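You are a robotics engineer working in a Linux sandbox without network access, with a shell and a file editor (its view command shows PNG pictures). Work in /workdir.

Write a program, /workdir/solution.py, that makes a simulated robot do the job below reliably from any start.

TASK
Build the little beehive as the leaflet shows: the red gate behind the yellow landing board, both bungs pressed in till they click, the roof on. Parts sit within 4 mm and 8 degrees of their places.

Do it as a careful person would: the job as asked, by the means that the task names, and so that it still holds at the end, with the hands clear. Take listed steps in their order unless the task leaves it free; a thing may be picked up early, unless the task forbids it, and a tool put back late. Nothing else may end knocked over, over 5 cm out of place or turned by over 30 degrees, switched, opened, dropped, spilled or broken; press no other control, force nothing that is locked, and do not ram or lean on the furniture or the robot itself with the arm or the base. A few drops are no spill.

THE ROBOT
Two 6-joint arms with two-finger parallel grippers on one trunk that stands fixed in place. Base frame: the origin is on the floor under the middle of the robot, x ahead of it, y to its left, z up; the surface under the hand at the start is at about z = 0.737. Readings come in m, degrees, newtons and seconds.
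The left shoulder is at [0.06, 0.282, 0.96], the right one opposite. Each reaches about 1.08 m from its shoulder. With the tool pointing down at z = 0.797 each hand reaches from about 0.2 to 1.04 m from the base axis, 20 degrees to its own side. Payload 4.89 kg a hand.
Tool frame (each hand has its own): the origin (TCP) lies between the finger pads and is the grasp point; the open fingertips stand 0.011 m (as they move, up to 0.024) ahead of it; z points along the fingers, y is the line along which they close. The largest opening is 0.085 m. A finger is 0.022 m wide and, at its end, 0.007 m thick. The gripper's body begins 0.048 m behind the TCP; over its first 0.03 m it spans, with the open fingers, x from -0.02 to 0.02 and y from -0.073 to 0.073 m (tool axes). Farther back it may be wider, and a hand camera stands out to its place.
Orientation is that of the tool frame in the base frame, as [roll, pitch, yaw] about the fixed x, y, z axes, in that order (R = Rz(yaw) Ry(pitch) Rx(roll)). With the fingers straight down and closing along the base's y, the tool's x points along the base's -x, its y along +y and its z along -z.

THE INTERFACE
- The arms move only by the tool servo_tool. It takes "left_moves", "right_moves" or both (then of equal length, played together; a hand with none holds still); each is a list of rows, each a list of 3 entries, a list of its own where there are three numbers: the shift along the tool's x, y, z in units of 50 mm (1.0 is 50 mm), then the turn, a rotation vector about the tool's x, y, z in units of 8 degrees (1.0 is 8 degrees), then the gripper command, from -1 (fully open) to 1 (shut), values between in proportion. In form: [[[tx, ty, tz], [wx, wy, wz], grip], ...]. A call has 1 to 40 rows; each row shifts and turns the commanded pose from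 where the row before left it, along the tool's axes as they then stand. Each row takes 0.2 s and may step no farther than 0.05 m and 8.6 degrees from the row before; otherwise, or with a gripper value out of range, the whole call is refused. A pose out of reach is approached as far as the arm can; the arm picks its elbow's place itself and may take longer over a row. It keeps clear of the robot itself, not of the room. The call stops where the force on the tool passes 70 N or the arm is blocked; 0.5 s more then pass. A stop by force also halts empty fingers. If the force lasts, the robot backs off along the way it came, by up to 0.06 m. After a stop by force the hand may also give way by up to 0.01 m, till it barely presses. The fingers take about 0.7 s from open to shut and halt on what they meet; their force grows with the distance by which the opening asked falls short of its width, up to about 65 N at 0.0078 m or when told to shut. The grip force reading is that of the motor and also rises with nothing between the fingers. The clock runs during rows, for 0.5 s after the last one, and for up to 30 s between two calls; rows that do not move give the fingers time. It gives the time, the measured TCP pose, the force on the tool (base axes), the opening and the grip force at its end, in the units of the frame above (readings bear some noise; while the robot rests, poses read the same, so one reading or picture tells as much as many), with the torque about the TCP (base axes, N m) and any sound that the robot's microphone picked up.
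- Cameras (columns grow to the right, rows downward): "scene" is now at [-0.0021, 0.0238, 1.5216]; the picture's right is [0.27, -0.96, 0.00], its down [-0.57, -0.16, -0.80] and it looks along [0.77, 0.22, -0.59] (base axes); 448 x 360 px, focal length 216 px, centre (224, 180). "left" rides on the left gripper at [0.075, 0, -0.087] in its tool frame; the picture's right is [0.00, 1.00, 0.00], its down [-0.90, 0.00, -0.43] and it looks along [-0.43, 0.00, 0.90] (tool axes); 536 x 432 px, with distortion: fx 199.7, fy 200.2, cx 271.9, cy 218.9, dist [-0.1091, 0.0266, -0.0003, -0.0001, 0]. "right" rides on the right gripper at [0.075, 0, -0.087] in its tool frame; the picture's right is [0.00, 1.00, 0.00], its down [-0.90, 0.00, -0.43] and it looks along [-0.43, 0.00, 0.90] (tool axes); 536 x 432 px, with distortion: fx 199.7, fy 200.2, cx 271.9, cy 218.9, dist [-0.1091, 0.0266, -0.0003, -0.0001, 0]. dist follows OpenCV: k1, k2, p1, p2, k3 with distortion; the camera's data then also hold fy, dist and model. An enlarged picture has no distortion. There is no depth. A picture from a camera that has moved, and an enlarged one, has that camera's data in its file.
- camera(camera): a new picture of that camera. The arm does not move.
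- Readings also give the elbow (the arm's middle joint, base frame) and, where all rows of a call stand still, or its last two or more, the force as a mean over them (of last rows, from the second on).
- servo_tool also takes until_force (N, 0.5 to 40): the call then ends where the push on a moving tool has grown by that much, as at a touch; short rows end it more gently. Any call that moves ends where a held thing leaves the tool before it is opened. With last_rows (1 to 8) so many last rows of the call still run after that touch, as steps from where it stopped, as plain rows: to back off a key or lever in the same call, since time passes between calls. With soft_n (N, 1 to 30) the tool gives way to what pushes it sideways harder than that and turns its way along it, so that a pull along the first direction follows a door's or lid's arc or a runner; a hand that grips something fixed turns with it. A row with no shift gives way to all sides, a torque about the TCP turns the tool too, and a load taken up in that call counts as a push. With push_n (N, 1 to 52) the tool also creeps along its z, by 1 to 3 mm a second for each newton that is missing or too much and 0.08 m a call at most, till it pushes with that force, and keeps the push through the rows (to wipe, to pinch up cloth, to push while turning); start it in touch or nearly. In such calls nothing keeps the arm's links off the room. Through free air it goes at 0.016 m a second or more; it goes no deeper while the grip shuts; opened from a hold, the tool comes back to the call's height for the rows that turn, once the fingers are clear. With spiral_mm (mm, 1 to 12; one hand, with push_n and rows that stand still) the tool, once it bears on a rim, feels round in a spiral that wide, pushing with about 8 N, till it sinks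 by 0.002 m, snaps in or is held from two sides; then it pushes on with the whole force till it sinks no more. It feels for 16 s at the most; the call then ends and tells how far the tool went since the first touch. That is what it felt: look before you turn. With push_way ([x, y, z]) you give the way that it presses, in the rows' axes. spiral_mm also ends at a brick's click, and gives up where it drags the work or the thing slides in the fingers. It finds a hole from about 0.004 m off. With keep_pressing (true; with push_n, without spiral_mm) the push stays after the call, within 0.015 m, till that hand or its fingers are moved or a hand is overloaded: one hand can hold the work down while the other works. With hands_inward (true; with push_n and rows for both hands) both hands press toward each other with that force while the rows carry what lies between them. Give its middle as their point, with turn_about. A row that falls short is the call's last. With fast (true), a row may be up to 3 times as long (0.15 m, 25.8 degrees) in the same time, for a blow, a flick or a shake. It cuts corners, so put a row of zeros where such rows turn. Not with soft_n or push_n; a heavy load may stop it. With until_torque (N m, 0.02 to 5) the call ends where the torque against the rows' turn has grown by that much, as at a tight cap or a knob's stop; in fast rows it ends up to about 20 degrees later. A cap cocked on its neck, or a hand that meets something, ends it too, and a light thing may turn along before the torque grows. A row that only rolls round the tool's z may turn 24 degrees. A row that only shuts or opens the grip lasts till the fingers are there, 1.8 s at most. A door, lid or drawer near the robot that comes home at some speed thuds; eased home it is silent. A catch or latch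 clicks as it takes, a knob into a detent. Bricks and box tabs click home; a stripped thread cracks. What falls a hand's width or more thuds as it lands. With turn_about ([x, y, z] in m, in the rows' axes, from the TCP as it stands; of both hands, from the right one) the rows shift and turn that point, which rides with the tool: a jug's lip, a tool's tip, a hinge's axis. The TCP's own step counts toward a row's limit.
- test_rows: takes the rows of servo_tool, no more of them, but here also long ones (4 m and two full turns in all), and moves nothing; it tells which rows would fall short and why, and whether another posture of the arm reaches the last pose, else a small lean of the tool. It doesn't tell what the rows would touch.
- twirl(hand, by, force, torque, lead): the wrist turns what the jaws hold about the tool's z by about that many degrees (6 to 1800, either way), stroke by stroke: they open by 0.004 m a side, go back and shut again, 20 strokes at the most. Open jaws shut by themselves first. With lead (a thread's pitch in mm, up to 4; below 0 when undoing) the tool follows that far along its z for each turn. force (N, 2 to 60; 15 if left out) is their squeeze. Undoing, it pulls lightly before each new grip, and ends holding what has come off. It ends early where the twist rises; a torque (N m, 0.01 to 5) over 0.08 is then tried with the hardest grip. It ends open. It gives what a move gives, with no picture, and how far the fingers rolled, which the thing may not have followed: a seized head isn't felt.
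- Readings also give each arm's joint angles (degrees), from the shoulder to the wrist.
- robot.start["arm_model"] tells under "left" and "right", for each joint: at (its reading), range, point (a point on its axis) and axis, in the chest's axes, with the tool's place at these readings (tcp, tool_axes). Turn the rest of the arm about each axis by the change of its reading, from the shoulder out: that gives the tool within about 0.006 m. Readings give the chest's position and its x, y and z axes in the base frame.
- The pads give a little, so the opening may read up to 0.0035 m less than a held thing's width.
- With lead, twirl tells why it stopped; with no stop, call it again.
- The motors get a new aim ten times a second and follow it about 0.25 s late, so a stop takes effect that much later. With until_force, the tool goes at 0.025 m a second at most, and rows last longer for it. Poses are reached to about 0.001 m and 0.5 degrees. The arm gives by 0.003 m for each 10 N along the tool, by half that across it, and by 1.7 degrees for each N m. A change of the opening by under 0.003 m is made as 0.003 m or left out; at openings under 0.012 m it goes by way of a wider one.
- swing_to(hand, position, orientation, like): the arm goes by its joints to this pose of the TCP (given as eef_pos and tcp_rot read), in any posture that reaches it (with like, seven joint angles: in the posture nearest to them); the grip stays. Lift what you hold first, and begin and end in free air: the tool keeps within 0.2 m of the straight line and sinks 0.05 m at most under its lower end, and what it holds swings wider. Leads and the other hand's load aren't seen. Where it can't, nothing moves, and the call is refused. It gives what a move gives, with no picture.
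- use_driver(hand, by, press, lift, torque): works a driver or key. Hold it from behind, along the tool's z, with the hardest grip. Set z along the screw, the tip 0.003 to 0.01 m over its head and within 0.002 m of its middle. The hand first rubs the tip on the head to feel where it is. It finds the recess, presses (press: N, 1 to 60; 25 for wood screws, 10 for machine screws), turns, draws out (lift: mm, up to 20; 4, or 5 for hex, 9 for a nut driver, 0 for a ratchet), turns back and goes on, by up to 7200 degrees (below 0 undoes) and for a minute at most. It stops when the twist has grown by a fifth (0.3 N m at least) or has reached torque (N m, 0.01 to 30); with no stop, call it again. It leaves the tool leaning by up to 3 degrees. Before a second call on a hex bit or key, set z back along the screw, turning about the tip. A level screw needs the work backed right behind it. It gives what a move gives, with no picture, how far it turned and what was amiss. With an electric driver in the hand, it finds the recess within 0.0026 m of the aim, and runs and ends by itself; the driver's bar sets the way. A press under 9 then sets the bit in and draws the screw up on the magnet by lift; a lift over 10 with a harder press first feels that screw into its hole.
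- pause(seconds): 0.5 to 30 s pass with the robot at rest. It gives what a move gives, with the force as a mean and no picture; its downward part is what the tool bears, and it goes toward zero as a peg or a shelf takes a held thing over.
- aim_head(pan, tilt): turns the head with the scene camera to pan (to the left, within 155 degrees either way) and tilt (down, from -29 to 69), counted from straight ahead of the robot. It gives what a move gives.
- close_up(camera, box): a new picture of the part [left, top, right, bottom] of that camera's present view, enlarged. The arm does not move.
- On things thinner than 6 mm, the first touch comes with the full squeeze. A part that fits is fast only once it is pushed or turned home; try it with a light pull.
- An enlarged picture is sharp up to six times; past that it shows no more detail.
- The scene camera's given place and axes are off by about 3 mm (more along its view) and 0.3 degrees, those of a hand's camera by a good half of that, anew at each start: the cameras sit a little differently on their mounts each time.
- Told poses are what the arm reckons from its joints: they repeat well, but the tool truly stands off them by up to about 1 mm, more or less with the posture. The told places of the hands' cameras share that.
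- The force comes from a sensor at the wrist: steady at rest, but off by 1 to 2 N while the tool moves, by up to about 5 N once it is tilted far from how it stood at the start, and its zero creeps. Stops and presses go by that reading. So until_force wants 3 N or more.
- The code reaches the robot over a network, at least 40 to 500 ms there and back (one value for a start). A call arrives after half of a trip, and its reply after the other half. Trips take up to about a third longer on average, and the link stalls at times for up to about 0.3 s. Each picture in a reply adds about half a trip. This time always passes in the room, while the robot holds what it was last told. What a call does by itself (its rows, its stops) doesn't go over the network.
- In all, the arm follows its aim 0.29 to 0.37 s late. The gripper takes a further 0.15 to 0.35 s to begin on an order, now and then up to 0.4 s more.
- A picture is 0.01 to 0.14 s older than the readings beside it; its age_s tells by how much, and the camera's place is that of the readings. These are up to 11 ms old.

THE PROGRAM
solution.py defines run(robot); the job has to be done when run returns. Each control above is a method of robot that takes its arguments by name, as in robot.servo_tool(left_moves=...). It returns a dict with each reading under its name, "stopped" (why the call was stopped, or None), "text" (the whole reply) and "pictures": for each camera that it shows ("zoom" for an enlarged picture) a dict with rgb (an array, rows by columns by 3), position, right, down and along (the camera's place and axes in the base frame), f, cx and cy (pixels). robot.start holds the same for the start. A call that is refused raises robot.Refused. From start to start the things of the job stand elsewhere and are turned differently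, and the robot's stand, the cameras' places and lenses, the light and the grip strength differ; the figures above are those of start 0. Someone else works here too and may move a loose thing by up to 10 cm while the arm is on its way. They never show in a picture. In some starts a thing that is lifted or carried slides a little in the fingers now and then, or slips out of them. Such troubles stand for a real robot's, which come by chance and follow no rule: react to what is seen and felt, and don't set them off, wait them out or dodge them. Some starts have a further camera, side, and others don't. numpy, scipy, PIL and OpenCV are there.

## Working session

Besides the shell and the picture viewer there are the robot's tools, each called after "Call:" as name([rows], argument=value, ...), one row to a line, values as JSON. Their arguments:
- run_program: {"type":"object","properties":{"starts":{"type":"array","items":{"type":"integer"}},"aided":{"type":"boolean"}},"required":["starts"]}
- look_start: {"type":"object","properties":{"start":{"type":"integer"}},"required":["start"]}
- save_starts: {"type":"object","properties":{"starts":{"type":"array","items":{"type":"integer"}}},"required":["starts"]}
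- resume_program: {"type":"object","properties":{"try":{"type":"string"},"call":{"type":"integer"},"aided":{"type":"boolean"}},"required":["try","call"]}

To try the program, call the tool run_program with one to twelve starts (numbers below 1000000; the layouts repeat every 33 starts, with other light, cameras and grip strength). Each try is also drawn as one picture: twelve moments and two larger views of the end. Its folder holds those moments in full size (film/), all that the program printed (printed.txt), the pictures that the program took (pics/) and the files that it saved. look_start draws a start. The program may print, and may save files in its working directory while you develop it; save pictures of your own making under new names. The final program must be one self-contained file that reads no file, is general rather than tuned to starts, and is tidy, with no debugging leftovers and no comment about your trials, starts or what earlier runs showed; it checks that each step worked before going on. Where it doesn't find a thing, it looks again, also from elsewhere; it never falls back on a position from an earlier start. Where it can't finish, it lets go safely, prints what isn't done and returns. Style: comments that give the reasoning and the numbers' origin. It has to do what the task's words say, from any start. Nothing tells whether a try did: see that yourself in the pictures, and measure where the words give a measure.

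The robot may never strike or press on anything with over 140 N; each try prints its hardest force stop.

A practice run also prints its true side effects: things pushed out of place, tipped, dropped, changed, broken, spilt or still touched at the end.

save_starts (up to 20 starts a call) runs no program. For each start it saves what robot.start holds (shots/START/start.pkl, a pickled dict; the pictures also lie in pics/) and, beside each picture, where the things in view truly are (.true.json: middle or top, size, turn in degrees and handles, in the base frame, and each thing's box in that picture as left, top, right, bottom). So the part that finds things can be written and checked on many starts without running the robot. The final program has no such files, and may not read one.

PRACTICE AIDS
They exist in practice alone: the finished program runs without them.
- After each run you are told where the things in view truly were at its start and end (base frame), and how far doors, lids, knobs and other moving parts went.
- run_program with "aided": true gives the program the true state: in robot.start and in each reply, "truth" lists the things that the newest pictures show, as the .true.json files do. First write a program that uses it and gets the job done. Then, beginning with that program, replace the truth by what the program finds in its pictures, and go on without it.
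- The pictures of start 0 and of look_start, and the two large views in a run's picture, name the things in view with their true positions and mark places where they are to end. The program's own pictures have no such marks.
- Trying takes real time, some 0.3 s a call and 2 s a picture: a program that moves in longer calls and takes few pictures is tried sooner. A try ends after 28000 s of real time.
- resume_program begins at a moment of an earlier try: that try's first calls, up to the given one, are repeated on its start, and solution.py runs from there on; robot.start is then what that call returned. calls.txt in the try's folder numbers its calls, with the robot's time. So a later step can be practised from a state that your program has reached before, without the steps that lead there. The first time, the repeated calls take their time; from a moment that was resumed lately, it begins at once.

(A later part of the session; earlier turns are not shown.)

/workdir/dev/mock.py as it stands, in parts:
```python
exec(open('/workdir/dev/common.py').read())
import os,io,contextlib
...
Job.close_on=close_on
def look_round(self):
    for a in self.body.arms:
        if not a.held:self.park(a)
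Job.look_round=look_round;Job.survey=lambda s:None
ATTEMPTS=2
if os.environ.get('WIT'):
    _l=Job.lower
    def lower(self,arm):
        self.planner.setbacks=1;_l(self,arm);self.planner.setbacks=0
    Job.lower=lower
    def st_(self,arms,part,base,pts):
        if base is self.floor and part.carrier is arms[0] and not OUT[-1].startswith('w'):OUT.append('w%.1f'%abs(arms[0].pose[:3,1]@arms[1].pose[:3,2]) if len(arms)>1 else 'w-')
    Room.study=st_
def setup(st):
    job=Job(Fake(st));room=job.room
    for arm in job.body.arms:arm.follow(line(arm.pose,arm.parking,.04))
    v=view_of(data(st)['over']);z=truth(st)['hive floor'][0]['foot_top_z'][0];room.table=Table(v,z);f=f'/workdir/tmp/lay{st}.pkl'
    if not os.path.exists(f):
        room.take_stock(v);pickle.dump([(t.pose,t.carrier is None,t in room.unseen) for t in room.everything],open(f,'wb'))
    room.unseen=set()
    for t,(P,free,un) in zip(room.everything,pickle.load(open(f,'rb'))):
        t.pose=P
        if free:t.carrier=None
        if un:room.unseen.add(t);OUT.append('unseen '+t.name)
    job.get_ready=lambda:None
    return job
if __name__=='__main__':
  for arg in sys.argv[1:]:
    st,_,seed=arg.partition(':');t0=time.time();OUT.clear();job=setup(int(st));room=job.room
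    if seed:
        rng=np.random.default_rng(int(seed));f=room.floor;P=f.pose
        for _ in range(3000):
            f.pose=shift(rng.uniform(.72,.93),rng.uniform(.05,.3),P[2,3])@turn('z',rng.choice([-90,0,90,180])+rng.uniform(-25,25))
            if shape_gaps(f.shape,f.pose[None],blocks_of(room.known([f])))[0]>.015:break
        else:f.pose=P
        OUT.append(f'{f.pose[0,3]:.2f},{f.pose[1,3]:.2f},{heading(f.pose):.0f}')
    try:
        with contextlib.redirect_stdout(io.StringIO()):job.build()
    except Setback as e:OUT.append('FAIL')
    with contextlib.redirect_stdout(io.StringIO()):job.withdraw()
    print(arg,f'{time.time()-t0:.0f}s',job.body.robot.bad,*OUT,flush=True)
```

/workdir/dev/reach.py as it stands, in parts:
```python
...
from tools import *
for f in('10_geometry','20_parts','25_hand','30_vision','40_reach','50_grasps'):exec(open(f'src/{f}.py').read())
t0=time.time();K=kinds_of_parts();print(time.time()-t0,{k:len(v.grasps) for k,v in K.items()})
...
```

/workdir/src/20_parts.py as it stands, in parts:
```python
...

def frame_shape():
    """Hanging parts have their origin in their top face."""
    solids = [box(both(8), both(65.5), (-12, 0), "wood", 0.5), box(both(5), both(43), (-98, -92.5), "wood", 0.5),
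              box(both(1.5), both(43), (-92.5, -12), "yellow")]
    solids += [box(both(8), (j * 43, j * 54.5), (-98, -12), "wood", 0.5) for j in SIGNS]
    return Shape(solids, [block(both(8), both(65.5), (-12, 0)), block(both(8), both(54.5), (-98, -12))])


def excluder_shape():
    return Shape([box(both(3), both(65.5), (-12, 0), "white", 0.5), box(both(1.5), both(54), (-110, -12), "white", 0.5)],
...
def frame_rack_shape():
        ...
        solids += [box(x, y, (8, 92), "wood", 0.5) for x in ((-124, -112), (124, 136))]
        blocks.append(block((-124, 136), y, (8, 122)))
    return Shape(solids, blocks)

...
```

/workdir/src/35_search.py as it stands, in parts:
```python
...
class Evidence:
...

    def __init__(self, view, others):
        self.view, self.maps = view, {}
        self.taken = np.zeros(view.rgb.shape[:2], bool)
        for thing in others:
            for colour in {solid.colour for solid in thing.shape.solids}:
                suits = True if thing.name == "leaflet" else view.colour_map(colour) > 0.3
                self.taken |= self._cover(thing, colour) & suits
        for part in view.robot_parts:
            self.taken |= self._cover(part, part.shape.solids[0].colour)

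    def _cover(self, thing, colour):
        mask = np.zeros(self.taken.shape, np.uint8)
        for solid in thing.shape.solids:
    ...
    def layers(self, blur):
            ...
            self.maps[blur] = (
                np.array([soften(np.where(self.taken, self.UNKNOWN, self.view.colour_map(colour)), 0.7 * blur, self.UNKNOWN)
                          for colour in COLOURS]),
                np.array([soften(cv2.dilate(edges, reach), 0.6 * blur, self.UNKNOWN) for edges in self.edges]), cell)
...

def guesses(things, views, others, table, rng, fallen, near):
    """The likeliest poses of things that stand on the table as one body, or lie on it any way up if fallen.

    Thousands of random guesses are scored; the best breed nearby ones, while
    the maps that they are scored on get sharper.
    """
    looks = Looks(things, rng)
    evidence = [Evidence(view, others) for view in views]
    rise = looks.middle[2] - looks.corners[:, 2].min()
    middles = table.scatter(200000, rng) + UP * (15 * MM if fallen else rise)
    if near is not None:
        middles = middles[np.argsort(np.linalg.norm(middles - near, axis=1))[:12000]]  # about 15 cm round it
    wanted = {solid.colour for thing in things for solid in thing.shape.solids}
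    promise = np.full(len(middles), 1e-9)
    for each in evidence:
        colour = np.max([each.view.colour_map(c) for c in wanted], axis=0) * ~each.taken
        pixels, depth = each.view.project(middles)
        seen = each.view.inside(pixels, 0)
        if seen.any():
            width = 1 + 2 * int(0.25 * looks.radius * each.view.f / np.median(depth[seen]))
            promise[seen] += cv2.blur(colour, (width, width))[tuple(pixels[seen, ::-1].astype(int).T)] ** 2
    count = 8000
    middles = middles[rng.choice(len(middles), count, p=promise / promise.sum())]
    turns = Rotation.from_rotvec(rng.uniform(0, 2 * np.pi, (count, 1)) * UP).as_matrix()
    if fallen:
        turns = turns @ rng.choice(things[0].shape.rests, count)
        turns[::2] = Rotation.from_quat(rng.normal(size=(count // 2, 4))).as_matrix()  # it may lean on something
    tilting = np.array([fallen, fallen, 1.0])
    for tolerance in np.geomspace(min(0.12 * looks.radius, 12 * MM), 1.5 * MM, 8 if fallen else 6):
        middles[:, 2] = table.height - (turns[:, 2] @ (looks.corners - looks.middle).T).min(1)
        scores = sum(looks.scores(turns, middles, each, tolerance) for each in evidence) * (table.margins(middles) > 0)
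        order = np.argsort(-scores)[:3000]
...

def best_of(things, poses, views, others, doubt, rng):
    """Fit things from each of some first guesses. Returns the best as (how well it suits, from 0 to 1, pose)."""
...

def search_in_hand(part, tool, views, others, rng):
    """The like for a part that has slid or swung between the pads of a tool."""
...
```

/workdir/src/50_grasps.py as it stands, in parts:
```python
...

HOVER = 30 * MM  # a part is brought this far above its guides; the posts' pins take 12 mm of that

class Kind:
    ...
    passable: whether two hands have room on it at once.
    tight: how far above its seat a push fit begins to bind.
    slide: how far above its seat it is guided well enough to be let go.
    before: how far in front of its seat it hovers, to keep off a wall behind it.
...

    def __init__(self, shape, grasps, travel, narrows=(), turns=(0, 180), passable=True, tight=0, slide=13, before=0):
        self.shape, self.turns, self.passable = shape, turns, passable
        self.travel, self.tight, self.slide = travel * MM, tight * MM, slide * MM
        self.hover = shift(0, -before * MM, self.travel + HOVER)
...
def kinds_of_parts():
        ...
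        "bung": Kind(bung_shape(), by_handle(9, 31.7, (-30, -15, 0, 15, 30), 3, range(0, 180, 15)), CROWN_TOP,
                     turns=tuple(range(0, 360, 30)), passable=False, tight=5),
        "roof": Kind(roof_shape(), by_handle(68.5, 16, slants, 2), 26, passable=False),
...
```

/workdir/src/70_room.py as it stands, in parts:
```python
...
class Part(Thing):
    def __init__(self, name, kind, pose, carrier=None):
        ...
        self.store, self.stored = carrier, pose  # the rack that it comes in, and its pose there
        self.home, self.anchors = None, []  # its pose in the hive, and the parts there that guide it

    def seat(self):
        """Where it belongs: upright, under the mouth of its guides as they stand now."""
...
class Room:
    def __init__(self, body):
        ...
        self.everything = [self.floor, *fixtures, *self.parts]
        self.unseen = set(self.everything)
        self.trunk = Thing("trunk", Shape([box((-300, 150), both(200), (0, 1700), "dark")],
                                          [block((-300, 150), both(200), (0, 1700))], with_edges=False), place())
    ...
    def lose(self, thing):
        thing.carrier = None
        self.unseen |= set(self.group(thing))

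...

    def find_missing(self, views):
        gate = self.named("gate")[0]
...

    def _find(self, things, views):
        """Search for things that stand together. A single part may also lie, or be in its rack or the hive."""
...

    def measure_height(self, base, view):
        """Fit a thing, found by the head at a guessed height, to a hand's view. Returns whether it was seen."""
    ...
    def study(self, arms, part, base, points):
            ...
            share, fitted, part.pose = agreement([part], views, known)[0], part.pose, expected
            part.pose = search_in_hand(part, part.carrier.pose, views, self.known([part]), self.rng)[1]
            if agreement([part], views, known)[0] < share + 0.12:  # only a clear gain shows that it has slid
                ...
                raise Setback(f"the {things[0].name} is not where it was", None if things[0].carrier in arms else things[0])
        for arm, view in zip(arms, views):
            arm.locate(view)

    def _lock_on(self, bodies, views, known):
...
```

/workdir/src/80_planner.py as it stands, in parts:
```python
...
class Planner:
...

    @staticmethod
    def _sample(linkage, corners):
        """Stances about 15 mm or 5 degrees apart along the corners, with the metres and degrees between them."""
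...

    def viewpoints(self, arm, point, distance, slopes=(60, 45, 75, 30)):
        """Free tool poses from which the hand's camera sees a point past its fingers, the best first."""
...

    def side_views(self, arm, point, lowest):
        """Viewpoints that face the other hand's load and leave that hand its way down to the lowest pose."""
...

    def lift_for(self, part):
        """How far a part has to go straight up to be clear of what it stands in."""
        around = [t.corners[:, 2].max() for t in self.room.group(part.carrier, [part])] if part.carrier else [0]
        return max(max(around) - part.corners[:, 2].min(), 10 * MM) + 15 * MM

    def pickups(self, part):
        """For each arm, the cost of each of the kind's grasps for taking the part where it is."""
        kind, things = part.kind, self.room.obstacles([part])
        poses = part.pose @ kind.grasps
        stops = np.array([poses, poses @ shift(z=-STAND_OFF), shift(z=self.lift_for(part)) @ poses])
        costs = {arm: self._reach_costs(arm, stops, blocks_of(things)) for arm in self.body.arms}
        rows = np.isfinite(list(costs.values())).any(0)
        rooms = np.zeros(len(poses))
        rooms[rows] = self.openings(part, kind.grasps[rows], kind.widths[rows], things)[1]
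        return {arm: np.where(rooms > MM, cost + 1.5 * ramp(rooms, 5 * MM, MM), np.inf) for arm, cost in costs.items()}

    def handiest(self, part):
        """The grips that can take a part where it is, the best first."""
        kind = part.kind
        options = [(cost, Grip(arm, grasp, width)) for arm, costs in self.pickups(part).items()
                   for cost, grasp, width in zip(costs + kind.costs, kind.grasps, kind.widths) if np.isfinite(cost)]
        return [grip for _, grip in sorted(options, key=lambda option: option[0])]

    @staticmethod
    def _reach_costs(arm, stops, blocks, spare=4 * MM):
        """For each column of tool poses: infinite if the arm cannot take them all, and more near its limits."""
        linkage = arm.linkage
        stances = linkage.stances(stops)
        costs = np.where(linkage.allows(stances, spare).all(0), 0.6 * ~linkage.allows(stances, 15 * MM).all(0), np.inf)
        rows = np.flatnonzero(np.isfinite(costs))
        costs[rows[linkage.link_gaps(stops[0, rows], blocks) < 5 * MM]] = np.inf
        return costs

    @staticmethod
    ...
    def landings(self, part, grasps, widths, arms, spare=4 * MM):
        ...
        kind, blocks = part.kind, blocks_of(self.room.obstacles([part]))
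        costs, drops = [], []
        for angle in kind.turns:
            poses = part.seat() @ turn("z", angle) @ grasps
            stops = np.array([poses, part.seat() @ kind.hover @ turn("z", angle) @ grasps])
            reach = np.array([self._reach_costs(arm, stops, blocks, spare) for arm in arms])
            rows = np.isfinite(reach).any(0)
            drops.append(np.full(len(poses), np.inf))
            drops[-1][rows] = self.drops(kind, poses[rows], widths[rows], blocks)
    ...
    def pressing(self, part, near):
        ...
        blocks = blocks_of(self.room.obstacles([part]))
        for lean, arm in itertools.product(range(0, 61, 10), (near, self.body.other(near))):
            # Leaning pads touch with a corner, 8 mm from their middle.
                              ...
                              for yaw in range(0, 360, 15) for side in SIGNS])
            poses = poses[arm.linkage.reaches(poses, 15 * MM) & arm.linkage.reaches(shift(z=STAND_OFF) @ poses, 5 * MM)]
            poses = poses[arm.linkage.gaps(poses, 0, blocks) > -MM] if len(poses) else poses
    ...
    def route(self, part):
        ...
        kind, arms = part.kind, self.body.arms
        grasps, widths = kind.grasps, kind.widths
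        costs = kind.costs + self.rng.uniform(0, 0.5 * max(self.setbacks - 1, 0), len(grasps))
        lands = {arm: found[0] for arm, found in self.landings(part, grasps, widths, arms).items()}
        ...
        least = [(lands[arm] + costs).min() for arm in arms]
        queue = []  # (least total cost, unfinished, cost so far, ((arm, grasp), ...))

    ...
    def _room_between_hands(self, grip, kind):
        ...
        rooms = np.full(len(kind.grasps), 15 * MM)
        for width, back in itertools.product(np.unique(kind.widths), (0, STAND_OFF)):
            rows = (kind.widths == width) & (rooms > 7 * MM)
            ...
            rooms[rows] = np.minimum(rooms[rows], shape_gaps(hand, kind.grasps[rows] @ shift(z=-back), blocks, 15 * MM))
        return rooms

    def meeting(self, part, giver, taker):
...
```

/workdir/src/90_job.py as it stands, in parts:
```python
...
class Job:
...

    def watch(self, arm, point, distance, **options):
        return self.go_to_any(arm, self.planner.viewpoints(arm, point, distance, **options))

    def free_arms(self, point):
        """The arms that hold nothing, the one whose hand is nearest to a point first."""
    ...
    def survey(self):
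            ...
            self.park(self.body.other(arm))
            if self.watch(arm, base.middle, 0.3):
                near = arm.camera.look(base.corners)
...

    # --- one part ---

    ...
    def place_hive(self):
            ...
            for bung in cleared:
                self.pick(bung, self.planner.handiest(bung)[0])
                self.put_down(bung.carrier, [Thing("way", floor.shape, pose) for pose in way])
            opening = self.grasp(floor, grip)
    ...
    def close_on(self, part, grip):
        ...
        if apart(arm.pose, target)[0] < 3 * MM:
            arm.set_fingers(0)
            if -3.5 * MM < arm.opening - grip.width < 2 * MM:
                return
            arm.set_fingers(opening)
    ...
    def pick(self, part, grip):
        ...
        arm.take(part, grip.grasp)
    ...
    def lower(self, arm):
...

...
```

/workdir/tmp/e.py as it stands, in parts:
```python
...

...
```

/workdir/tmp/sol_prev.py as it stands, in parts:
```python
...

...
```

```bash
cd /workdir && cp -r src tmp/src_014 && cat > tmp/e1.py <<'E'
import sys;sys.path.insert(0,'/workdir/dev')
from ed import Ed
# ---- geometry / parts
Ed('10_geometry').r('''    def entries(self, eye, points):''','''    def holds(self, points):
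        return np.any([solid.holds(points) for solid in self.solids], axis=0)

    def entries(self, eye, points):''',1)
e=Ed('20_parts')
e.between('def frame_shape():','def excluder_shape','''def frame_shape():
    """Hanging parts have their origin in their top face."""
    bars = [(both(8), both(65.5), (-12, 0)), (both(5), both(43), (-98, -92.5))]
    bars += [(both(8), (j * 43, j * 54.5), (-98, -12)) for j in SIGNS]
    comb = both(1.5), both(43), (-92.5, -12)
    return Shape([box(*bar, "wood", 0.5) for bar in bars] + [box(*comb, "yellow")], [block(*sizes) for sizes in (*bars, comb)])


''')
e.r('''        blocks.append(block((-124, 136), y, (8, 122)))
''','''        blocks += [block((-124, 136), y, (92, 122)), block((-124, -112), y, (8, 92)), block((124, 136), y, (8, 92))]
''',1)
# ---- search
e=Ed('35_search')
e.between('''    def __init__(self, view, others):
        self.view, self.maps''','''    def _cover''','''    def __init__(self, view, others):
        self.view, self.maps = view, {}
        self.taken = {colour: np.zeros(view.rgb.shape[:2], bool) for colour in COLOURS}
        for thing in [*others, *view.robot_parts]:
            motley = thing.name == "leaflet" or thing in view.robot_parts
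            for own in {solid.colour for solid in thing.shape.solids}:
                explained = self._cover(thing, own) & (motley or view.colour_map(own) > 0.3)
                for colour in COLOURS:
                    if (colour, own) != ("yellow", "wood"):  # a comb would pass for wood, but not wood for a comb
                        self.taken[colour] |= explained

''')
e.r('mask = np.zeros(self.taken.shape, np.uint8)','mask = np.zeros(self.view.rgb.shape[:2], np.uint8)',1)
e.r('''                np.array([soften(np.where(self.taken, self.UNKNOWN, self.view.colour_map(colour)), 0.7 * blur, self.UNKNOWN)
                          for colour in COLOURS]),''','''                np.array([soften(np.where(taken, self.UNKNOWN, self.view.colour_map(colour)), 0.7 * blur, self.UNKNOWN)
                          for colour, taken in self.taken.items()]),''',1)
e.between('def guesses(','    count = 8000','''def guesses(things, views, others, table, rng, fallen, near):
    """The likeliest poses of things that stand on the table as one body, or lie any way up if fallen.

    Thousands of random guesses are scored; the best breed nearby ones, while
    the maps that they are scored on get sharper.
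    """
    looks = Looks(things, rng)
    evidence = [Evidence(view, others) for view in views]
    perched = fallen and len(views) > 1  # it takes two views to tell that a thing lies on top of another
    middles = table.scatter(1000000 if perched else 200000, rng)
    if near is not None:
        middles = middles[np.argsort(np.linalg.norm(middles - near, axis=1))[:len(middles) // 10]]  # some 18 cm round it
    if perched:
        middles[:, 2] += rng.uniform(0, 0.2, len(middles))
    else:
        middles[:, 2] += 15 * MM if fallen else looks.middle[2] - looks.corners[:, 2].min()
    wanted = {solid.colour for thing in things for solid in thing.shape.solids}
    promise = np.ones(len(middles))
    for each in evidence:
        colour = np.max([each.view.colour_map(c) * ~each.taken[c] for c in wanted], axis=0)
        pixels, depth = each.view.project(middles)
        seen = each.view.inside(pixels, 0)
        if seen.any():
            width = 1 + 2 * int(0.25 * looks.radius * each.view.f / np.median(depth[seen]))
            shares = cv2.blur(colour, (width, width))[tuple(pixels[seen, ::-1].astype(int).T)]
            promise[seen] *= 1 + (10 if perched else 1e4) * shares ** 2
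''')
e.r('''        middles[:, 2] = table.height - (turns[:, 2] @ (looks.corners - looks.middle).T).min(1)
''','''        resting = table.height - (turns[:, 2] @ (looks.corners - looks.middle).T).min(1)
        middles[:, 2] = np.maximum(middles[:, 2], resting) if perched else resting
''',1)
e.between('def best_of(','def search_in_hand','''# quality: from 0 to 1, how well edges and colours suit; weight: the same, grown by how much there is to see
Fit = collections.namedtuple("Fit", "quality weight pose")


def best_of(things, poses, views, others, doubt, rng):
    """Fit things from each of some first guesses, and return the best fit."""
    fits = []
    for pose in poses:
        put(things, pose)
        align(things, views, others, doubt, rng)
        refine([(things, doubt)], views, others, (2.0, 1.2, 0.8), fixed_views=True)
        share, length = agreement(things, views, others)
        quality = share * ramp(length, 0, 1.5 * things[0].shape.radius) * colour_share(things, views, others)
        fits.append(Fit(quality, quality ** 2 * length, things[0].pose))
    note('search', things[0].name, [(round(float(f.quality), 2), round(float(f.weight), 2)) for f in fits])  #D
    return max(fits, key=lambda fit: fit.weight)


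def twins(shape, pose):
    """The poses, turned over or end for end, in which a flat part fills nearly the same space."""
    return [pose @ shift(z=shape.middle[2]) @ turn(axis, 180) @ shift(z=-shape.middle[2]) for axis in "xyz"]


def search(things, views, others, table, rng, fallen=False, near=None):
    """The best fit of things that stand on the table, or that have fallen."""
    doubt = spread(3, 3, 4, 4) if fallen else spread(3, 0.05, 0.02, 2)
    fit = best_of(things, guesses(things, views, others, table, rng, fallen, near)[:6], views, others, doubt, rng)
    return best_of(things, [fit.pose, *twins(things[0].shape, fit.pose)], views, others, doubt / 2, rng) if fallen else fit


''')
# ---- grasps
e=Ed('50_grasps')
e.r('''HOVER = 30 * MM''','''def makeshift_grasps(part, around, rng):
    """Grasps over whichever edges a fallen part has free of the boxes around it, as (poses, widths, costs)."""
    shape, count = part.shape, 4000
    rows, sides = rng.integers(len(shape.points), size=count), rng.integers(2, size=count)
    faces = np.array([shape.normals_a, shape.normals_b])
    y, edges = faces[sides, rows], shape.points[rows]  # one pad goes on one of the two faces at an edge
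    inward = unit(np.cross(y, np.cross(y, faces[1 - sides, rows])))
    leans = np.radians(rng.choice([-60, -45, -30, -15, 0, 0, 0, 15, 30, 45, 60], (count, 1)))
    z = np.cos(leans) * inward + np.sin(leans) * shape.tangents[rows]
    spans = np.arange(0, 72, 0.5) * MM  # the other goes on a face by which a line from there leaves the part
    inside = shape.holds((edges + 2 * MM * inward)[:, None] - (spans[:, None] + 0.25 * MM) * y[:, None])
    widths = spans[1 + ((inside[:, :-1] & ~inside[:, 1:]) * rng.random(inside[:, 1:].shape)).argmax(1)]
    poses = np.tile(np.eye(4), (count, 1, 1))
    poses[:, :3, :3] = np.stack([np.cross(y, z), y, z], -1)
    offsets = np.c_[rng.uniform(-8, 8, count) * MM, -widths / 2, -tip_reach(widths)]
    poses[:, :3, 3] = edges + np.einsum("nij,nj->ni", poses[:, :3, :3], offsets)
    downward = -z @ part.pose[2, :3]
    pad = np.array(list(itertools.product(range(-10, 11, 2), [0], range(-25, 0, 2)))) * MM  # a point for each 4 mm^2
    grasps = []
    for width in np.unique(widths[widths > 2.5 * MM]):
        left, hand = np.flatnonzero((widths == width) & (downward > -0.1)), hand_shape(round(width / MM) + 3)
        for depth in (24, 19, 14, 11, 8, 6, 4, 2, 0):  # each as deep as it can go
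            tools = poses[left] @ shift(z=depth * MM)
            free = shape_gaps(hand, tools, (shape.block_poses, shape.block_halves), 2 * MM) > MM
            free[free] = shape_gaps(hand, part.pose @ tools[free], around, 2 * MM) > 1.5 * MM
            for row, tool in zip(left[free], tools[free]):
                pads = [apply(tool, pad + (0, j * (width / 2 - 0.5 * MM), tip_reach(width))) for j in SIGNS]
                area = 4 * shape.holds(np.array(pads)).all(0).sum()
                lever = np.linalg.norm(edges[row] - shape.middle)
                if area > 25:
                    grasps.append((tool, width, 2 + 20 / np.sqrt(area) + lever / 0.1 + 2 * (1 - downward[row])))
            left = left[~free]
    return sorted(grasps, key=lambda grasp: grasp[2])[:300]


HOVER = 30 * MM''',1)
e.r('as (poses, widths, costs)."""\n    shape, count','as (pose, width, cost)."""\n    shape, count',1)
e.r('    tight: how far above its seat a push fit begins to bind.\n','    tight: whether it is a push fit, which binds as soon as it enters.\n',1)
e.r('tight=0,','tight=False,',1).r('tight=5)','tight=True)',1)
e.r('''        self.shape, self.turns, self.passable = shape, turns, passable
        self.travel, self.tight, self.slide = travel * MM, tight * MM, slide * MM''','''        self.shape, self.turns, self.passable, self.tight = shape, turns, passable, tight
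        self.travel, self.slide = travel * MM, slide * MM''',1)
# ---- room
e=Ed('70_room')
e.r('''the parts there that guide it
''','''the parts there that guide it
        self.fallen = False  # whether it was last found lying anyhow
''',1)
e.r('''        self.unseen = set(self.everything)
''','''        self.unseen, self.last_seen = set(self.everything), {}
''',1)
e.r('''        thing.carrier = None
        self.unseen |=''','''        thing.carrier, self.last_seen[thing] = None, thing.middle
        self.unseen |=''',1)
e.between('    def find_missing(','        snap(','''    def find_missing(self, views, near=None):
        gate = self.named("gate")[0]
        for base in self.bases():
            if base in self.unseen:
                found = self._find(self.group(base), views, near)
                if base is self.stand is gate.carrier and not (found and colour_share([gate], views, self.known()) > 0.6):
                    self.lose(gate)  # it has been left beside its stand, or leaning on it
                    self.lose(self.stand)
                    self._find([gate], views, near)
                    self.gate_spot = self.last_seen[gate] = self.last_seen[self.stand] = gate.middle
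                    self._find([self.stand], views, near)
''')
e.between('    def _find(','    def measure_height','''    def _find(self, things, views, near):
        """Search for things that stand together. A single part may also be in its rack or the hive, or have fallen."""
        first, known = things[0], self.known()
        if first is self.stand and near is None:
            near = self.gate_spot  # bare, the stand looks like any piece of wood
        fit, carrier, fallen = search(things, views, known, self.table, self.rng, near=near), None, False
        if first in self.parts:
            for base, pose in ((first.store, first.stored), (self.floor, first.home)):
                if base in known and pose is not None:
                    seated = best_of(things, [base.pose @ pose], views, known, LOOSE / 2, self.rng)
                    if seated.quality > FOUND and seated.weight > 0.8 * fit.weight:
                        fit, carrier = seated, base
            if fit.quality < 0.7 or len(views) > 1:
                lying = search(things, views, known, self.table, self.rng, fallen=True, near=near)
                if 0.8 * lying.weight > fit.weight:
                    fit, carrier, fallen = lying, None, True
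            first.fallen = fallen
        put(things, fit.pose)
        sure = fit.quality > FOUND and (len(views) > 1 or not fallen)  # one view cannot tell which way a flat thing leans
        note('find', first.name, sure, round(fit.quality, 2), 'fallen' * fallen, carrier and carrier.name, first.middle * 1000, first.pose[2, :3])  #D
        if sure:
            first.carrier = carrier
            self.unseen -= set(things)
        return sure

''')
e.r('self.known([part]), self.rng)[1]','self.known([part]), self.rng).pose',1)
e.r('''        for arm, view in zip(arms, views):
            arm.locate(view)
''','''        mistaken = part.fallen and self._try_twins(part, views)
        for arm, view in zip(arms, views):
            arm.locate(view)
        if mistaken:
            raise Setback(f"the {part.name} is the other way round")

    def _try_twins(self, part, views):
        """Turn a part over in the mind if that suits the views better. Returns whether it does."""
        pose, known = part.pose, self.known()
        others = twins(part.shape, pose)[:1 if 180 in part.kind.turns else 3]
        own, other = (best_of([part], poses, views, known, LOOSE / 3, self.rng) for poses in ([pose], others))
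        part.pose = other.pose if other.weight > 1.05 * own.weight else pose
        return part.pose is not pose
''',1)
# ---- planner
e=Ed('80_planner')
e.between('    def viewpoints(','    def side_views','''    def viewpoints(self, arm, point, distance, slopes=(60, 45, 75, 30), rolls=(0,)):
        """Free tool poses from which the hand's camera sees a point past its fingers, the best first."""
        toward = point - arm.linkage.base
        ahead = np.degrees(np.arctan2(toward[1], toward[0]))
        poses = np.array([shift(*point) @ turn("z", ahead + aside) @ turn("y", 90 + slope) @ turn("z", roll)
                          @ shift(*-arm.camera.mount[:3, 3] - UP * distance * farther) for farther, roll, slope, aside
                          in itertools.product((1, 1.3, 1.7), rolls, slopes, (0, -30, 30, -60, 60))])
        poses = poses[arm.linkage.reaches(poses, 10 * MM)]
        return poses[self.gaps(arm, poses) > 40 * MM] if len(poses) else poses

    def lookouts(self, arms, part):
        """(arm, tool pose) from which a hand sees a fair share of a part in the hive; those that need no move first."""
        options = [(arm, arm.pose) for arm in arms if np.linalg.norm(arm.pose[:3, 3] - part.middle) < 0.2]
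        options += [(arm, pose) for arm in arms
                    for pose in self.viewpoints(arm, part.middle, 0.22, (60, 45, 75, 90), (0, 130, -130))[:60]]
        points = apply(part.pose, self.rng.permutation(part.shape.points)[:80])
        walls = [(thing.shape, inverse(thing.pose)) for thing in self.room.group(self.room.floor, [part])]
        shares = []
        for arm, pose in options:
            eye = (pose @ arm.camera.mount)[:3, 3]
            shares.append(1 - np.any([shape.hides(apply(back, eye), apply(back, points)) for shape, back in walls], 0).mean())
        note('lookouts', np.array(shares[:1]), round(max(shares, default=0), 2))  #D
        return [option for option, share in zip(options, shares) if share > 0.4 * max(shares)]

''')
e.between('    def lift_for(','    @staticmethod\n    def _reach_costs','''    def lift_for(self, part):
        """The straight move that takes a part clear of what it stands in or lies among."""
        if not part.fallen:
            around = [t.corners[:, 2].max() for t in self.room.group(part.carrier, [part])] if part.carrier else [0]
            return shift(z=max(max(around) - part.corners[:, 2].min(), 10 * MM) + 15 * MM)
        blocks, options = blocks_of(self.room.obstacles([part])), []
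        for slant, bearing in [(0, 0), *itertools.product((15, 30, 50), range(0, 360, 30))]:
            way = (turn("z", bearing) @ turn("y", slant))[:3, 2]
            moves = np.array([shift(*way * length * MM) for length in range(5, 200, 5)])
            gaps = shape_gaps(part.shape, moves @ part.pose, blocks, 20 * MM)
            clear = min(np.flatnonzero(gaps < 15 * MM).max(initial=3) + 1, len(moves) - 1)
            scraping = np.maximum(-gaps, 0).sum() / MM
            options.append((scraping + 0.3 * clear + 0.2 * slant + self.rng.uniform(0, 2 * self.setbacks), moves[clear]))
        return min(options, key=lambda option: option[0])[1]

    def pickups(self, part, grasps, widths):
        """For each arm, the cost of each grasp for taking the part where it is."""
        things, poses = self.room.obstacles([part]), part.pose @ grasps
        stops = np.array([poses, poses @ shift(z=-STAND_OFF), self.lift_for(part) @ poses])
        costs = {arm: self._reach_costs(arm, stops, blocks_of(things)) for arm in self.body.arms}
        rows = np.isfinite(list(costs.values())).any(0)
        rooms = np.zeros(len(poses))
        rooms[rows] = self.openings(part, grasps[rows], widths[rows], things)[1]
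        return {arm: np.where(rooms > MM, cost + 1.5 * ramp(rooms, 5 * MM, MM), np.inf) for arm, cost in costs.items()}

    def handiest(self, part):
        """The grips that can take a part where it is, the best first."""
        kind = part.kind
        options = [(cost, Grip(arm, grasp, width)) for arm, costs in self.pickups(part, kind.grasps, kind.widths).items()
                   for cost, grasp, width in zip(costs + kind.costs, kind.grasps, kind.widths) if np.isfinite(cost)]
        return [grip for _, grip in sorted(options, key=lambda option: option[0])]

''')
e.r('''        costs, drops = [], []
        for angle in kind.turns:''','''        costs, drops = [], []
        sideways = np.abs(grasps[:, 2, 1]) < 0.2  # a finger under the part would lift it out again
        for angle in kind.turns:''',1)
e.r('rows = np.isfinite(reach).any(0)\n','rows = np.isfinite(reach).any(0) & sideways\n',1)
e.r('itertools.product(range(0, 61, 10), (near','itertools.product(range(0, 61, 5), (near',1)
e.r('poses = poses[arm.linkage.reaches(poses, 15 * MM) & arm.linkage.reaches(shift(z=STAND_OFF) @ poses, 5 * MM)]',
    'poses = poses[arm.linkage.reaches(poses, 6 * MM) & arm.linkage.reaches(shift(z=HOVER) @ poses)]',1)
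e.between('''        grasps, widths = kind.grasps, kind.widths
        costs = kind''','        queue = []','''        options = list(zip(kind.grasps, kind.widths, kind.costs))
        if part.carrier in arms:  # the present hold is one more grasp, and the only one to begin with
            options.append((inverse(part.carrier.hold), part.carrier.width, 0))
        elif part.fallen or self.setbacks > 2:
            options += makeshift_grasps(part, blocks_of(self.room.obstacles([part])), self.rng)
        grasps, widths, costs = map(np.array, zip(*options))
        costs += self.rng.uniform(0, 0.5 * max(self.setbacks - 1, 0), len(costs))
        lands = {arm: found[0] for arm, found in self.landings(part, grasps, widths, arms).items()}
        if part.carrier in arms:
            takes = {arm: np.full(len(costs), np.inf) for arm in arms}
            takes[part.carrier][-1], lands[part.carrier][-1] = 0, np.inf
        else:
            takes = self.pickups(part, grasps, widths)
        least = [(lands[arm] + costs)[:len(kind.costs)].min() for arm in arms]
''')
e.between('''        for width, back in itertools.product(np.unique(kind.widths), (0, STAND_OFF)):''','        return rooms\n','''        for width in np.unique(kind.widths):
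            wide = self.taking_opening(width)
            # Shut, the pads are guided by the part, so they need 4 mm less.
            for opening, back, bonus in ((wide, 0, 0), (wide, STAND_OFF, 0), (width, 0, 4 * MM)):
                rows = (kind.widths == width) & (rooms > 7 * MM)
                gaps = shape_gaps(hand_shape(round(opening / MM)), kind.grasps[rows] @ shift(z=-back), blocks, 15 * MM)
                rooms[rows] = np.minimum(rooms[rows], gaps + bonus)
''')
# ---- job
e=Ed('90_job')
e.between('    def watch(','    def free_arms','')
e.r('if self.watch(arm, base.middle, 0.3):','if self.go_to_any(arm, self.planner.viewpoints(arm, base.middle, 0.3)):',1)
e.between('    def look_round(','    # --- one part','''    def look_round(self):
        """Take stock with the head, and with a hand's camera for what that does not find."""
        room = self.room
        for arm in self.body.arms:
            if not arm.held:
                self.park(arm)
        room.take_stock(room.overview())
        missing = [thing for thing in room.bases() if thing in room.unseen]
        spots = [room.last_seen[thing][:2] for thing in missing if thing in room.last_seen]
        spots += [thing.middle[:2] for thing in missing]  # the head's best guesses
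        spots += itertools.product((0.9, 0.65), (0.1, 0.35, -0.15, 0.6, -0.4))  # all that the arms can reach
        while room.unseen and spots:
            self.look_over(np.r_[spots[0], room.table.height + 0.04])
            spots = [spot for spot in spots if np.linalg.norm(np.subtract(spot, spots[0])) > 0.08]

    def look_over(self, point):
        """Search around a point in three views: the head's, a hand's from above, and a hand's from some side."""
        room = self.room
        around = point + 0.2 * np.array([(1, 0, 0), (-1, 0, 0), (0, 1, 0), (0, -1, 0), (0, 0, 0.7)])
        views = [self.body.head.look(around, tiles=2)]
        arm = min(self.free_arms(point), key=lambda arm: abs(arm.linkage.base[1] - point[1]))
        for poses in (self.planner.viewpoints(arm, point, 0.36, (85, 70, 55)),
                      self.room.rng.permutation(self.planner.viewpoints(arm, point, 0.33, (45, 65), (0, 130, -130))[:20])):
            if self.go_to_any(arm, poses):
                views.append(arm.camera.look(around, tiles=2))
                if room.known():
                    align_view(views[-1], room.known(), [], 1.5, room.rng)
        room.find_missing(views, point)
        self.park(arm)

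    def inspect(self, part):
        """Study a part in the hive, and tell how it is off its seat."""
        for arm, pose in self.planner.lookouts(self.free_arms(part.middle), part)[:6]:
            if pose is not arm.pose:
                self.park(self.body.other(arm))
            if pose is arm.pose or self.go_to_any(arm, [pose]):
                self.room.study([arm], part, self.room.floor, np.vstack([part.corners, part.surroundings()]))
                note('seated', six(step_between(part.home, inverse(self.room.floor.pose) @ part.pose, apply(part.home, part.shape.middle))))  #D
                return part.misfit()
        raise Setback(f"no hand gets a look at the {part.name}")

''')
e.r('''                self.pick(bung, self.planner.handiest(bung)[0])
''','''                grips = self.planner.handiest(bung)
                if not grips:
                    raise Setback("a bung in the hive floor's way cannot be taken")
                self.pick(bung, grips[0])
''',1)
e.r('if arm.glide(shift(z=lift) @ start, until_force=12) and arm.glide(shift(z=lift) @ start, until_force=12):','if arm.glide(lift @ start, until_force=12) and arm.glide(lift @ start, until_force=12):',1)
e.r('''        self.travel(giver, self.planner.meeting(part, giving, taking) @ giving.grasp)
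''','''        meeting = self.planner.meeting(part, giving, taking)
        self.park(taker)
        self.travel(giver, meeting @ giving.grasp)
''',1)
e.r('if height() < max(drop + 2.5 * MM, kind.tight + 2 * MM):\n','if height() < (kind.travel + MM if kind.tight else drop + 2.5 * MM):\n                    part.fallen = False\n',1)
e.r('(15, 30, 42, 52))','(12, 22, 32, 42, 52))',1)
e.r('''            arm.follow([], rest=8, push_n=force, push_way=(-UP @ arm.told[:3, :3]).tolist())
''','''            # Under load the arm bends askew and would tip a bung over; it gives about 0.25 mm for each newton.
            ease = np.clip(np.rint(0.25 * (arm.force - idle)[:2]), -2, 2) * MM
            arm.follow([shift(*ease) @ arm.pose], rest=6, push_n=force, push_way=(-UP @ arm.told[:3, :3]).tolist())
''',1)
e.r('''        arm.set_fingers(0)
        arm.glide(shift(z=-3 * MM) @ target''','''        arm.set_fingers(0)
        idle = arm.force
        arm.glide(shift(z=-3 * MM) @ target''',1)
e.r('''        arm.glide(shift(z=STAND_OFF) @ target)
        return self.body.clicks''','''        arm.glide(shift(z=HOVER) @ target)
        return self.body.clicks''',1)
E
python3 tmp/e1.py && python3 dev/build.py && export OMP_NUM_THREADS=1 && (python3 dev/mock.py 0 1 2 3 5 7 & python3 dev/mock.py 9 10 14 15 17 19; wait)
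```

```text
2546 lines
0 6s 0 L0.0 L0.1 L0.3 L0.3 L1.2 L1.7 L1.4 L1.4 R1.4 R0.8 R1.6 R0.6 L0.6 L0.0 L0.0 L0.0
9 8s 0 L0.1 L0.1 L0.3 L2.6 LRL9.7 LRL8.5 RL3.5 L1.7 L1.2 L1.4 L1.4 L0.9 L2.1 L2.0 L0.6 L0.3 L0.0 L0.2
1 7s 0 L0.0 L1.4 L0.3 L0.3 L1.2 L1.6 L1.1 L1.1 L1.1 L0.8 L1.7 L1.9 L0.6 L0.0 L0.0 L0.0
10 6s 0 L0.0 L0.4 L0.3 L0.5 L1.4 R1.6 R1.1 R1.2 R1.4 R0.8 R2.1 R2.0 L0.6 L0.0 L0.3 L0.0
2 6s 0 L0.4 R0.0 R0.3 L0.5 RL5.0 RL3.0 L1.6 L1.4 L1.4 L1.9 R1.0 R1.7 R0.6 L0.6 L0.0 L0.0 L0.0
14 5s 0 L0.0 R0.5 L0.5 L0.3 LR5.1 LR3.0 L2.1 R1.9 R1.9 R1.6 R0.9 R1.9 R1.5 L0.8 L0.0 L0.3 L0.2
3 6s 0 L0.0 R0.0 L0.3 L0.3 LR5.0 LR3.0 L1.6 L1.4 R1.4 R1.1 R0.5 R1.4 R0.6 L0.6 L0.0 L0.0 L0.0
15 7s 0 mv(0,0,27:3.6 b0) L0.0 L1.4 L0.3 L0.3 L1.4 L2.1 L1.6 L1.9 L1.9 L1.4 L2.2 L2.0 L0.8 L0.0 L0.3 L0.8
5 6s 0 mv(0,0,27:3.5 b0) L0.0 L1.4 L0.9 L0.3 L1.2 L1.9 L1.9 R2.0 R1.9 R1.4 R2.2 R2.0 L0.8 L0.0 L1.3 L0.9
17 7s 0 mv(-20,-20,-18:3.5 b1) R0.1 R0.6 L0.3 L0.3 L1.2 R1.6 R1.1 R1.1 R1.1 R0.8 R1.7 R1.4 L0.6 L0.3 L0.3 L0.2
7 6s 0 L0.0 L0.0 L0.3 L0.3 LR5.0 LR3.0 L1.6 L1.1 L1.1 R1.1 R0.5 R1.4 R0.6 L0.6 L0.0 L0.0 L0.0
19 6s 0 unseen gate's stand L0.0 L0.0 L0.3 L0.3 LR7.9 LR3.1 L1.6 L1.1 L1.1 L1.4 R1.0 R1.7 R1.4 L0.6 L0.0 L0.0 L0.0
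```

```bash
cd /workdir && cat > dev/fall.py <<'E'
src=open('/workdir/dev/mock.py').read().split("if __name__")[0];exec(src)
rng=np.random.default_rng(int(sys.argv[2]) if len(sys.argv)>2 else 0)
job=setup(int(sys.argv[1]));room=job.room
for k,step in enumerate(STEPS):
    part=room.assign(*step)
    if k not in (0,6,7,8,9,14):
        res=[];t0=time.time()
        rests=part.shape.rests
        if part.name=='bung':rests=[turn('x',a)[:3,:3] for a in (180,180,90,90,52,52)]
        for R in (list(rests)*3)[:8]:
            for _ in range(5000):
                P=shift(rng.uniform(.62,.92),rng.uniform(-.3,.5),0)@turn('z',rng.uniform(0,360))@pose_of(R,0)
                part.pose=P;part.pose=shift(z=room.table.height-part.corners[:,2].min())@P
                if shape_gaps(part.shape,part.pose[None],blocks_of(room.known([part])))[0]>.002 and room.table.margins(part.middle)>.03:break
            part.carrier=None;part.fallen=True;OUT.clear()
            g=job.planner.route(part)
            up=part.pose[2,:3];i=np.abs(up).argmax()
            res.append('+-'[int(up[i]<0)]+'xyz'[i]+':'+(OUT[-1] if g else '---'))
        print(part.name,f'{(time.time()-t0)/len(res):.1f}s',*res,flush=True)
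    part.fallen=False;part.carrier=room.floor;part.pose=room.floor.pose@part.home
E
export OMP_NUM_THREADS=1; python3 dev/fall.py 0 > tmp/f0.txt 2>&1 & python3 dev/fall.py 10 1 > tmp/f1.txt 2>&1; wait; cat tmp/f0.txt tmp/f1.txt
```

```text
end wall 0.8s +x:--- -x:--- +x:--- -x:--- +x:--- -x:---
plain long wall 1.0s +y:RL9.5 -y:R7.6 +y:RL9.7 -y:R7.9 +y:RL9.7 -y:R8.2
numbered long wall 1.1s +y:RL10.1 -y:R6.1 +y:RL10.5 +y:RL10.0 -y:R5.5 +y:RL9.5 +y:RL9.7 -y:RL8.9
gate 1.0s +x:--- +y:RL5.0 -y:L4.0 -x:RL6.6 +x:--- +y:RL6.9 -y:LRL12.2 -x:---
frame 0.7s +x:RL8.6 -x:RL8.6 +x:RL8.6 -x:RL8.6 +x:RL8.6 -x:RL8.6
excluder 0.7s +x:--- -x:--- +x:--- -x:--- +x:--- -x:---
feeder 0.6s +x:RL8.8 +y:L2.3 +z:L0.6 -z:LR7.4 -y:L0.6 -x:--- +x:RL9.5 +y:L5.1
crown board 0.6s -z:--- -z:--- +z:L0.6 -z:--- -z:--- -z:--- -z:--- +z:L0.6
bung 1.3s -z:LR10.3 -z:RL9.6 +y:L1.3 +y:--- +y:L2.2 +y:L0.0 -z:LR10.9 -z:RL8.7
roof 0.4s +y:L0.0 -z:LR10.6 +z:L0.0 -z:RL10.5 -y:L0.0 +y:L5.6 -z:LR10.7 +z:L0.0
end wall 0.9s +x:--- -x:--- +x:--- -x:--- +x:--- -x:---
plain long wall 2.1s +y:--- -y:L8.7 +y:L0.3 -y:--- +y:--- -y:---
numbered long wall 2.0s +y:RL12.0 -y:--- +y:--- +y:R8.6 -y:--- +y:--- +y:LR10.7 -y:---
gate 0.7s +x:RL7.3 +y:RL5.7 -y:--- -x:--- +x:RL8.1 +y:RL5.2 -y:--- -x:---
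frame 0.9s +x:--- -x:RL9.9 +x:--- -x:--- +x:RL11.6 -x:LR8.6
excluder 0.7s +x:--- -x:--- +x:--- -x:--- +x:--- -x:---
feeder 0.6s +x:RL9.3 +y:R3.3 +z:R2.5 -z:RL7.0 -y:R2.0 -x:RL9.4 +x:RL9.2 +y:L4.2
crown board 0.4s -z:LR9.0 -z:LR8.7 +z:L0.6 -z:LR9.5 -z:LR9.5 -z:--- -z:LR9.2 +z:L0.6
bung 1.3s -z:RL8.9 -z:LR8.7 +y:L4.4 +y:L5.5 +y:R4.9 +y:L0.0 -z:RL8.7 -z:LR8.7
roof 0.4s +y:L2.0 -z:--- +z:L0.0 -z:--- -y:L0.0 +y:L0.0 -z:LR9.5 +z:L0.0
```

```bash
cd /workdir && cat > tmp/e2.py <<'E'
import sys;sys.path.insert(0,'/workdir/dev')
from ed import Ed
e=Ed('50_grasps')
e.between('def makeshift_grasps','HOVER = 30','''def edge_pinches(part, rng):
    """Random tool poses (in a part's frame) that come down to one of its edges, and the widths that they span."""
    shape, count = part.shape, 60000
    rows, sides = rng.integers(len(shape.points), size=count), rng.integers(2, size=count)
    faces = np.array([shape.normals_a, shape.normals_b])
    y = faces[sides, rows]  # one pad goes on one of the two faces at an edge
    inward = unit(np.cross(y, np.cross(y, faces[1 - sides, rows])))
    leans = np.radians(rng.choice([-60, -45, -30, -15, 0, 0, 0, 15, 30, 45, 60], (count, 1)))
    z = np.cos(leans) * inward + np.sin(leans) * shape.tangents[rows]
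    kept = np.flatnonzero(-z @ part.pose[2, :3] > rng.uniform(-0.1, 1, count))[:12000]  # steep ones are likelier
    edges, inward, y, z = shape.points[rows[kept]], inward[kept], y[kept], z[kept]
    spans = np.arange(0, 72, 0.5) * MM  # the other pad goes on a face by which a line from there leaves the part
    inside = np.array([shape.holds(edges + 2 * MM * inward - (span + 0.25 * MM) * y) for span in spans])
    widths = spans[1 + ((inside[:-1] & ~inside[1:]) * rng.random(inside[1:].shape)).argmax(0)]
    x = np.cross(y, z)
    tcp = edges + rng.uniform(-9, 9, (len(x), 1)) * MM * x - widths[:, None] / 2 * y - tip_reach(widths)[:, None] * z
    poses = np.tile(np.eye(4), (len(x), 1, 1))
    poses[:, :3] = np.stack([x, y, z, tcp], -1)
    return poses, widths


def makeshift_grasps(part, around, rng):
    """Grasps over whichever edges a fallen part has free of the boxes around it, as (pose, width, cost)."""
    shape, grasps = part.shape, []
    poses, widths = edge_pinches(part, rng)
    pad = np.array(list(itertools.product(range(-10, 11, 2), [0], range(-25, 0, 2)))) * MM  # a point for each 4 mm^2
    for width in np.unique(widths[widths > 2.5 * MM]):
        left, hand = poses[widths == width][:2000], hand_shape(round(width / MM) + 3)
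        for depth in (22, 16, 12, 8, 6, 4, 1):  # each goes as deep as it can
            tools = left @ shift(z=depth * MM)
            free = shape_gaps(hand, tools, (shape.block_poses, shape.block_halves), 2 * MM) > MM
            free[free] = shape_gaps(hand, part.pose @ tools[free], around, 2 * MM) > 1.5 * MM
            left = left[~free]
            for tool in tools[free]:
                pads = np.array([apply(tool, pad + (0, j * (width / 2 - 0.5 * MM), tip_reach(width))) for j in SIGNS])
                touching = shape.holds(pads).all(0)
                if touching.sum() > 6:
                    lever = np.linalg.norm(pads[:, touching].mean((0, 1)) - shape.middle)
                    lean = 1 + part.pose[2] @ tool[:, 2]
                    grasps.append((tool, width, 2 + 10 / np.sqrt(touching.sum()) + lever / 0.1 + 2 * lean))
    return sorted(grasps, key=lambda grasp: grasp[2] + rng.uniform(0, 2))[:400]


''')
E
python3 tmp/e2.py; python3 - <<'E'
s=open('/workdir/dev/fall.py').read()
s=s.replace("(OUT[-1] if g else '---')","(OUT[-1] if g else why(part))").replace("for k,step in","""def why(part):
    m=makeshift_grasps(part,blocks_of(room.obstacles([part])),rng);n=0
    if m:G,W,_=map(np.array,zip(*m));n=np.isfinite(list(job.planner.pickups(part,G,W).values())).sum()
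    return f'-({len(m)},{n},x{part.middle[0]:.2f},g{shape_gaps(part.shape,part.pose[None],blocks_of(room.known([part])))[0]*1000:.0f})'
for k,step in""").replace("(0,6,7,8,9,14)","(0,1,6,7,8,9,12,14,15)")
open('/workdir/dev/fall.py','w').write(s)
E
export OMP_NUM_THREADS=1; python3 dev/fall.py 0 > tmp/f0.txt 2>&1 & python3 dev/fall.py 10 1 > tmp/f1.txt 2>&1; wait; cat tmp/f0.txt tmp/f1.txt
```

```text
plain long wall 2.0s +y:RL10.1 -y:R7.7 +y:RL9.7 -y:R7.4 +y:RL9.7 -y:R7.7
numbered long wall 2.3s +y:RL9.9 -y:R5.4 +y:RL9.4 +y:RL9.7 -y:R5.8 +y:RL9.4 +y:RL9.7 -y:RL8.5
gate 2.4s +x:-(0,0,x0.80,g15) +y:RL5.9 -y:-(154,0,x0.92,g6) -x:RL6.6 +x:RLR16.9 +y:LR7.1 -y:R1.2 -x:RL6.6
frame 2.1s +x:RL8.7 -x:RL8.7 +x:RL8.7 -x:RL8.7 +x:RL8.7 -x:RL8.7
excluder 1.0s +x:RL10.8 -x:RL10.6 +x:-(0,0,x0.79,g11) -x:RL10.8 +x:RL10.7 -x:RL10.6
feeder 1.5s +x:RL8.6 +y:L2.1 +z:L5.3 -z:RL7.0 -y:L1.9 -x:RL8.6 +x:RL8.6 +y:L2.1
bung 2.5s -z:LR9.5 -z:RL8.6 +y:LR8.3 +y:RL9.4 +y:L0.0 +y:-(231,0,x0.91,g18) -z:RL8.6 -z:LR10.6
plain long wall 3.9s +y:-(79,0,x0.94,g-10) -y:-(0,0,x0.68,g-10) +y:-(7,0,x0.86,g-10) -y:LR11.5 +y:-(0,0,x0.86,g-10) -y:LR10.8
numbered long wall 4.3s +y:RL10.0 -y:RL8.3 +y:-(0,0,x0.78,g-18) +y:-(2,4,x0.75,g-17) -y:-(0,0,x0.94,g-8) +y:-(0,0,x0.74,g-16) +y:RL9.2 -y:RL8.9
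gate 7.4s +x:-(125,0,x0.95,g8) +y:-(0,0,x0.91,g2) -y:LRL12.3 -x:LR9.1 +x:RL7.8 +y:-(400,0,x0.96,g20) -y:LRL10.1 -x:-(0,0,x0.78,g26)
frame 1.9s +x:RL11.2 -x:RL10.4 +x:RL9.9 -x:-(323,0,x0.96,g3) +x:-(230,0,x0.95,g4) -x:-(284,0,x0.95,g9)
excluder 1.7s +x:-(0,0,x0.88,g3) -x:-(0,0,x0.91,g3) +x:-(0,0,x0.88,g4) -x:-(0,0,x0.95,g3) +x:-(0,0,x0.90,g5) -x:-(0,0,x0.94,g3)
feeder 1.8s +x:-(0,0,x0.96,g4) +y:L2.5 +z:L0.6 -z:RL7.1 -y:L0.6 -x:RL8.7 +x:-(43,0,x0.95,g2) +y:RL7.9
bung 2.3s -z:RL9.2 -z:RL8.6 +y:L1.3 +y:L4.6 +y:L5.7 +y:L0.0 -z:LR8.7 -z:LR8.8
```

```bash
cd /workdir && cat dev/build.py && cat > dev/drops.py <<'E'

_run=run
class _Proxy:
    def __init__(s,r):
        s.r=r;s.job=None;s.todo=None
        s.rng=np.random.default_rng(int(abs(sum(r.start['left_eef_pos'])+r.start['pictures']['scene']['rgb'].mean())*1e4))
    def __getattr__(s,k):return getattr(s.r,k)
    def servo_tool(s,**k):
        key='left_moves' if 'left_moves' in k else 'right_moves';rows=k[key];arm=s.job.body.arms[key[0]=='r']
        if s.todo is not None and arm.held is s.todo and len(k)==1 and len(rows)>5:
            s.todo=None;n=int(s.rng.integers(0,len(rows)-2));g=max(-1,float(1-2*(arm.width+.012)/WIDEST))
            note('DROP at row',n,'of',len(rows))
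            s.r.servo_tool(**{key:rows[:n]+[[a,b,g] for a,b,_ in rows[n:n+1]]})
            s.r.servo_tool(**{key:[[[0,0,0],[0,0,0],g]]*3})
            s.r.servo_tool(**{key:[[[0,0,-.7],[0,0,0],g]]})
            return s.r.servo_tool(**{key:[[[0,0,0],[0,0,0],1]]*3})
        return s.r.servo_tool(**k)
ATTEMPTS=6
def run(robot):
    p=_Proxy(robot);job=p.job=Job(p);job.get_ready();job.persist(job.survey)
    for step in STEPS:
        note('=====',job.done,step[0]);part=job.room.assign(*step)
        p.todo=part if p.rng.random()<_PD[job.done] else None
        if p.todo:print('drop',job.done,step[0])
        try:job.persist(job.put_in,part)
        except Setback:
            print('FAILED',job.done);note('FAILED')
            if job.done<4 or job.done>11:break
            if part in job.room.unseen:
                job.room.unseen.discard(part);job.room.everything.remove(part);part.carrier=job.room.trunk
        job.done+=1
    job.withdraw()
_PD=[.1,.1,.15,.15,.5,.1,.1,.3,.3,.5,.5,.5,.4,.4,.5,.6]
E
python3 - <<'E'
s=open('/workdir/dev/build.py').read()
print(s)
E
```

```text
import sys,glob
# build.py [final] [extra files...] : src/*.py (+ debug helpers) -> solution.py
s=''.join(open(f).read() for f in sorted(glob.glob('/workdir/src/*.py')))
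if sys.argv[1:2]==['final']: s=''.join(l for l in s.splitlines(True) if not l.rstrip().endswith('#D'))
else:
    for f in ['/workdir/dev/debug.py']+sys.argv[1:]: s+='\n\n'+open(f).read()
open('/workdir/solution.py','w').write(s)
compile(s,'solution.py','exec')
print(len(s.splitlines()),'lines')
import sys,glob
# build.py [final] [extra files...] : src/*.py (+ debug helpers) -> solution.py
s=''.join(open(f).read() for f in sorted(glob.glob('/workdir/src/*.py')))
if sys.argv[1:2]==['final']: s=''.join(l for l in s.splitlines(True) if not l.rstrip().endswith('#D'))
else:
    for f in ['/workdir/dev/debug.py']+sys.argv[1:]: s+='\n\n'+open(f).read()
open('/workdir/solution.py','w').write(s)
compile(s,'solution.py','exec')
print(len(s.splitlines()),'lines')
```

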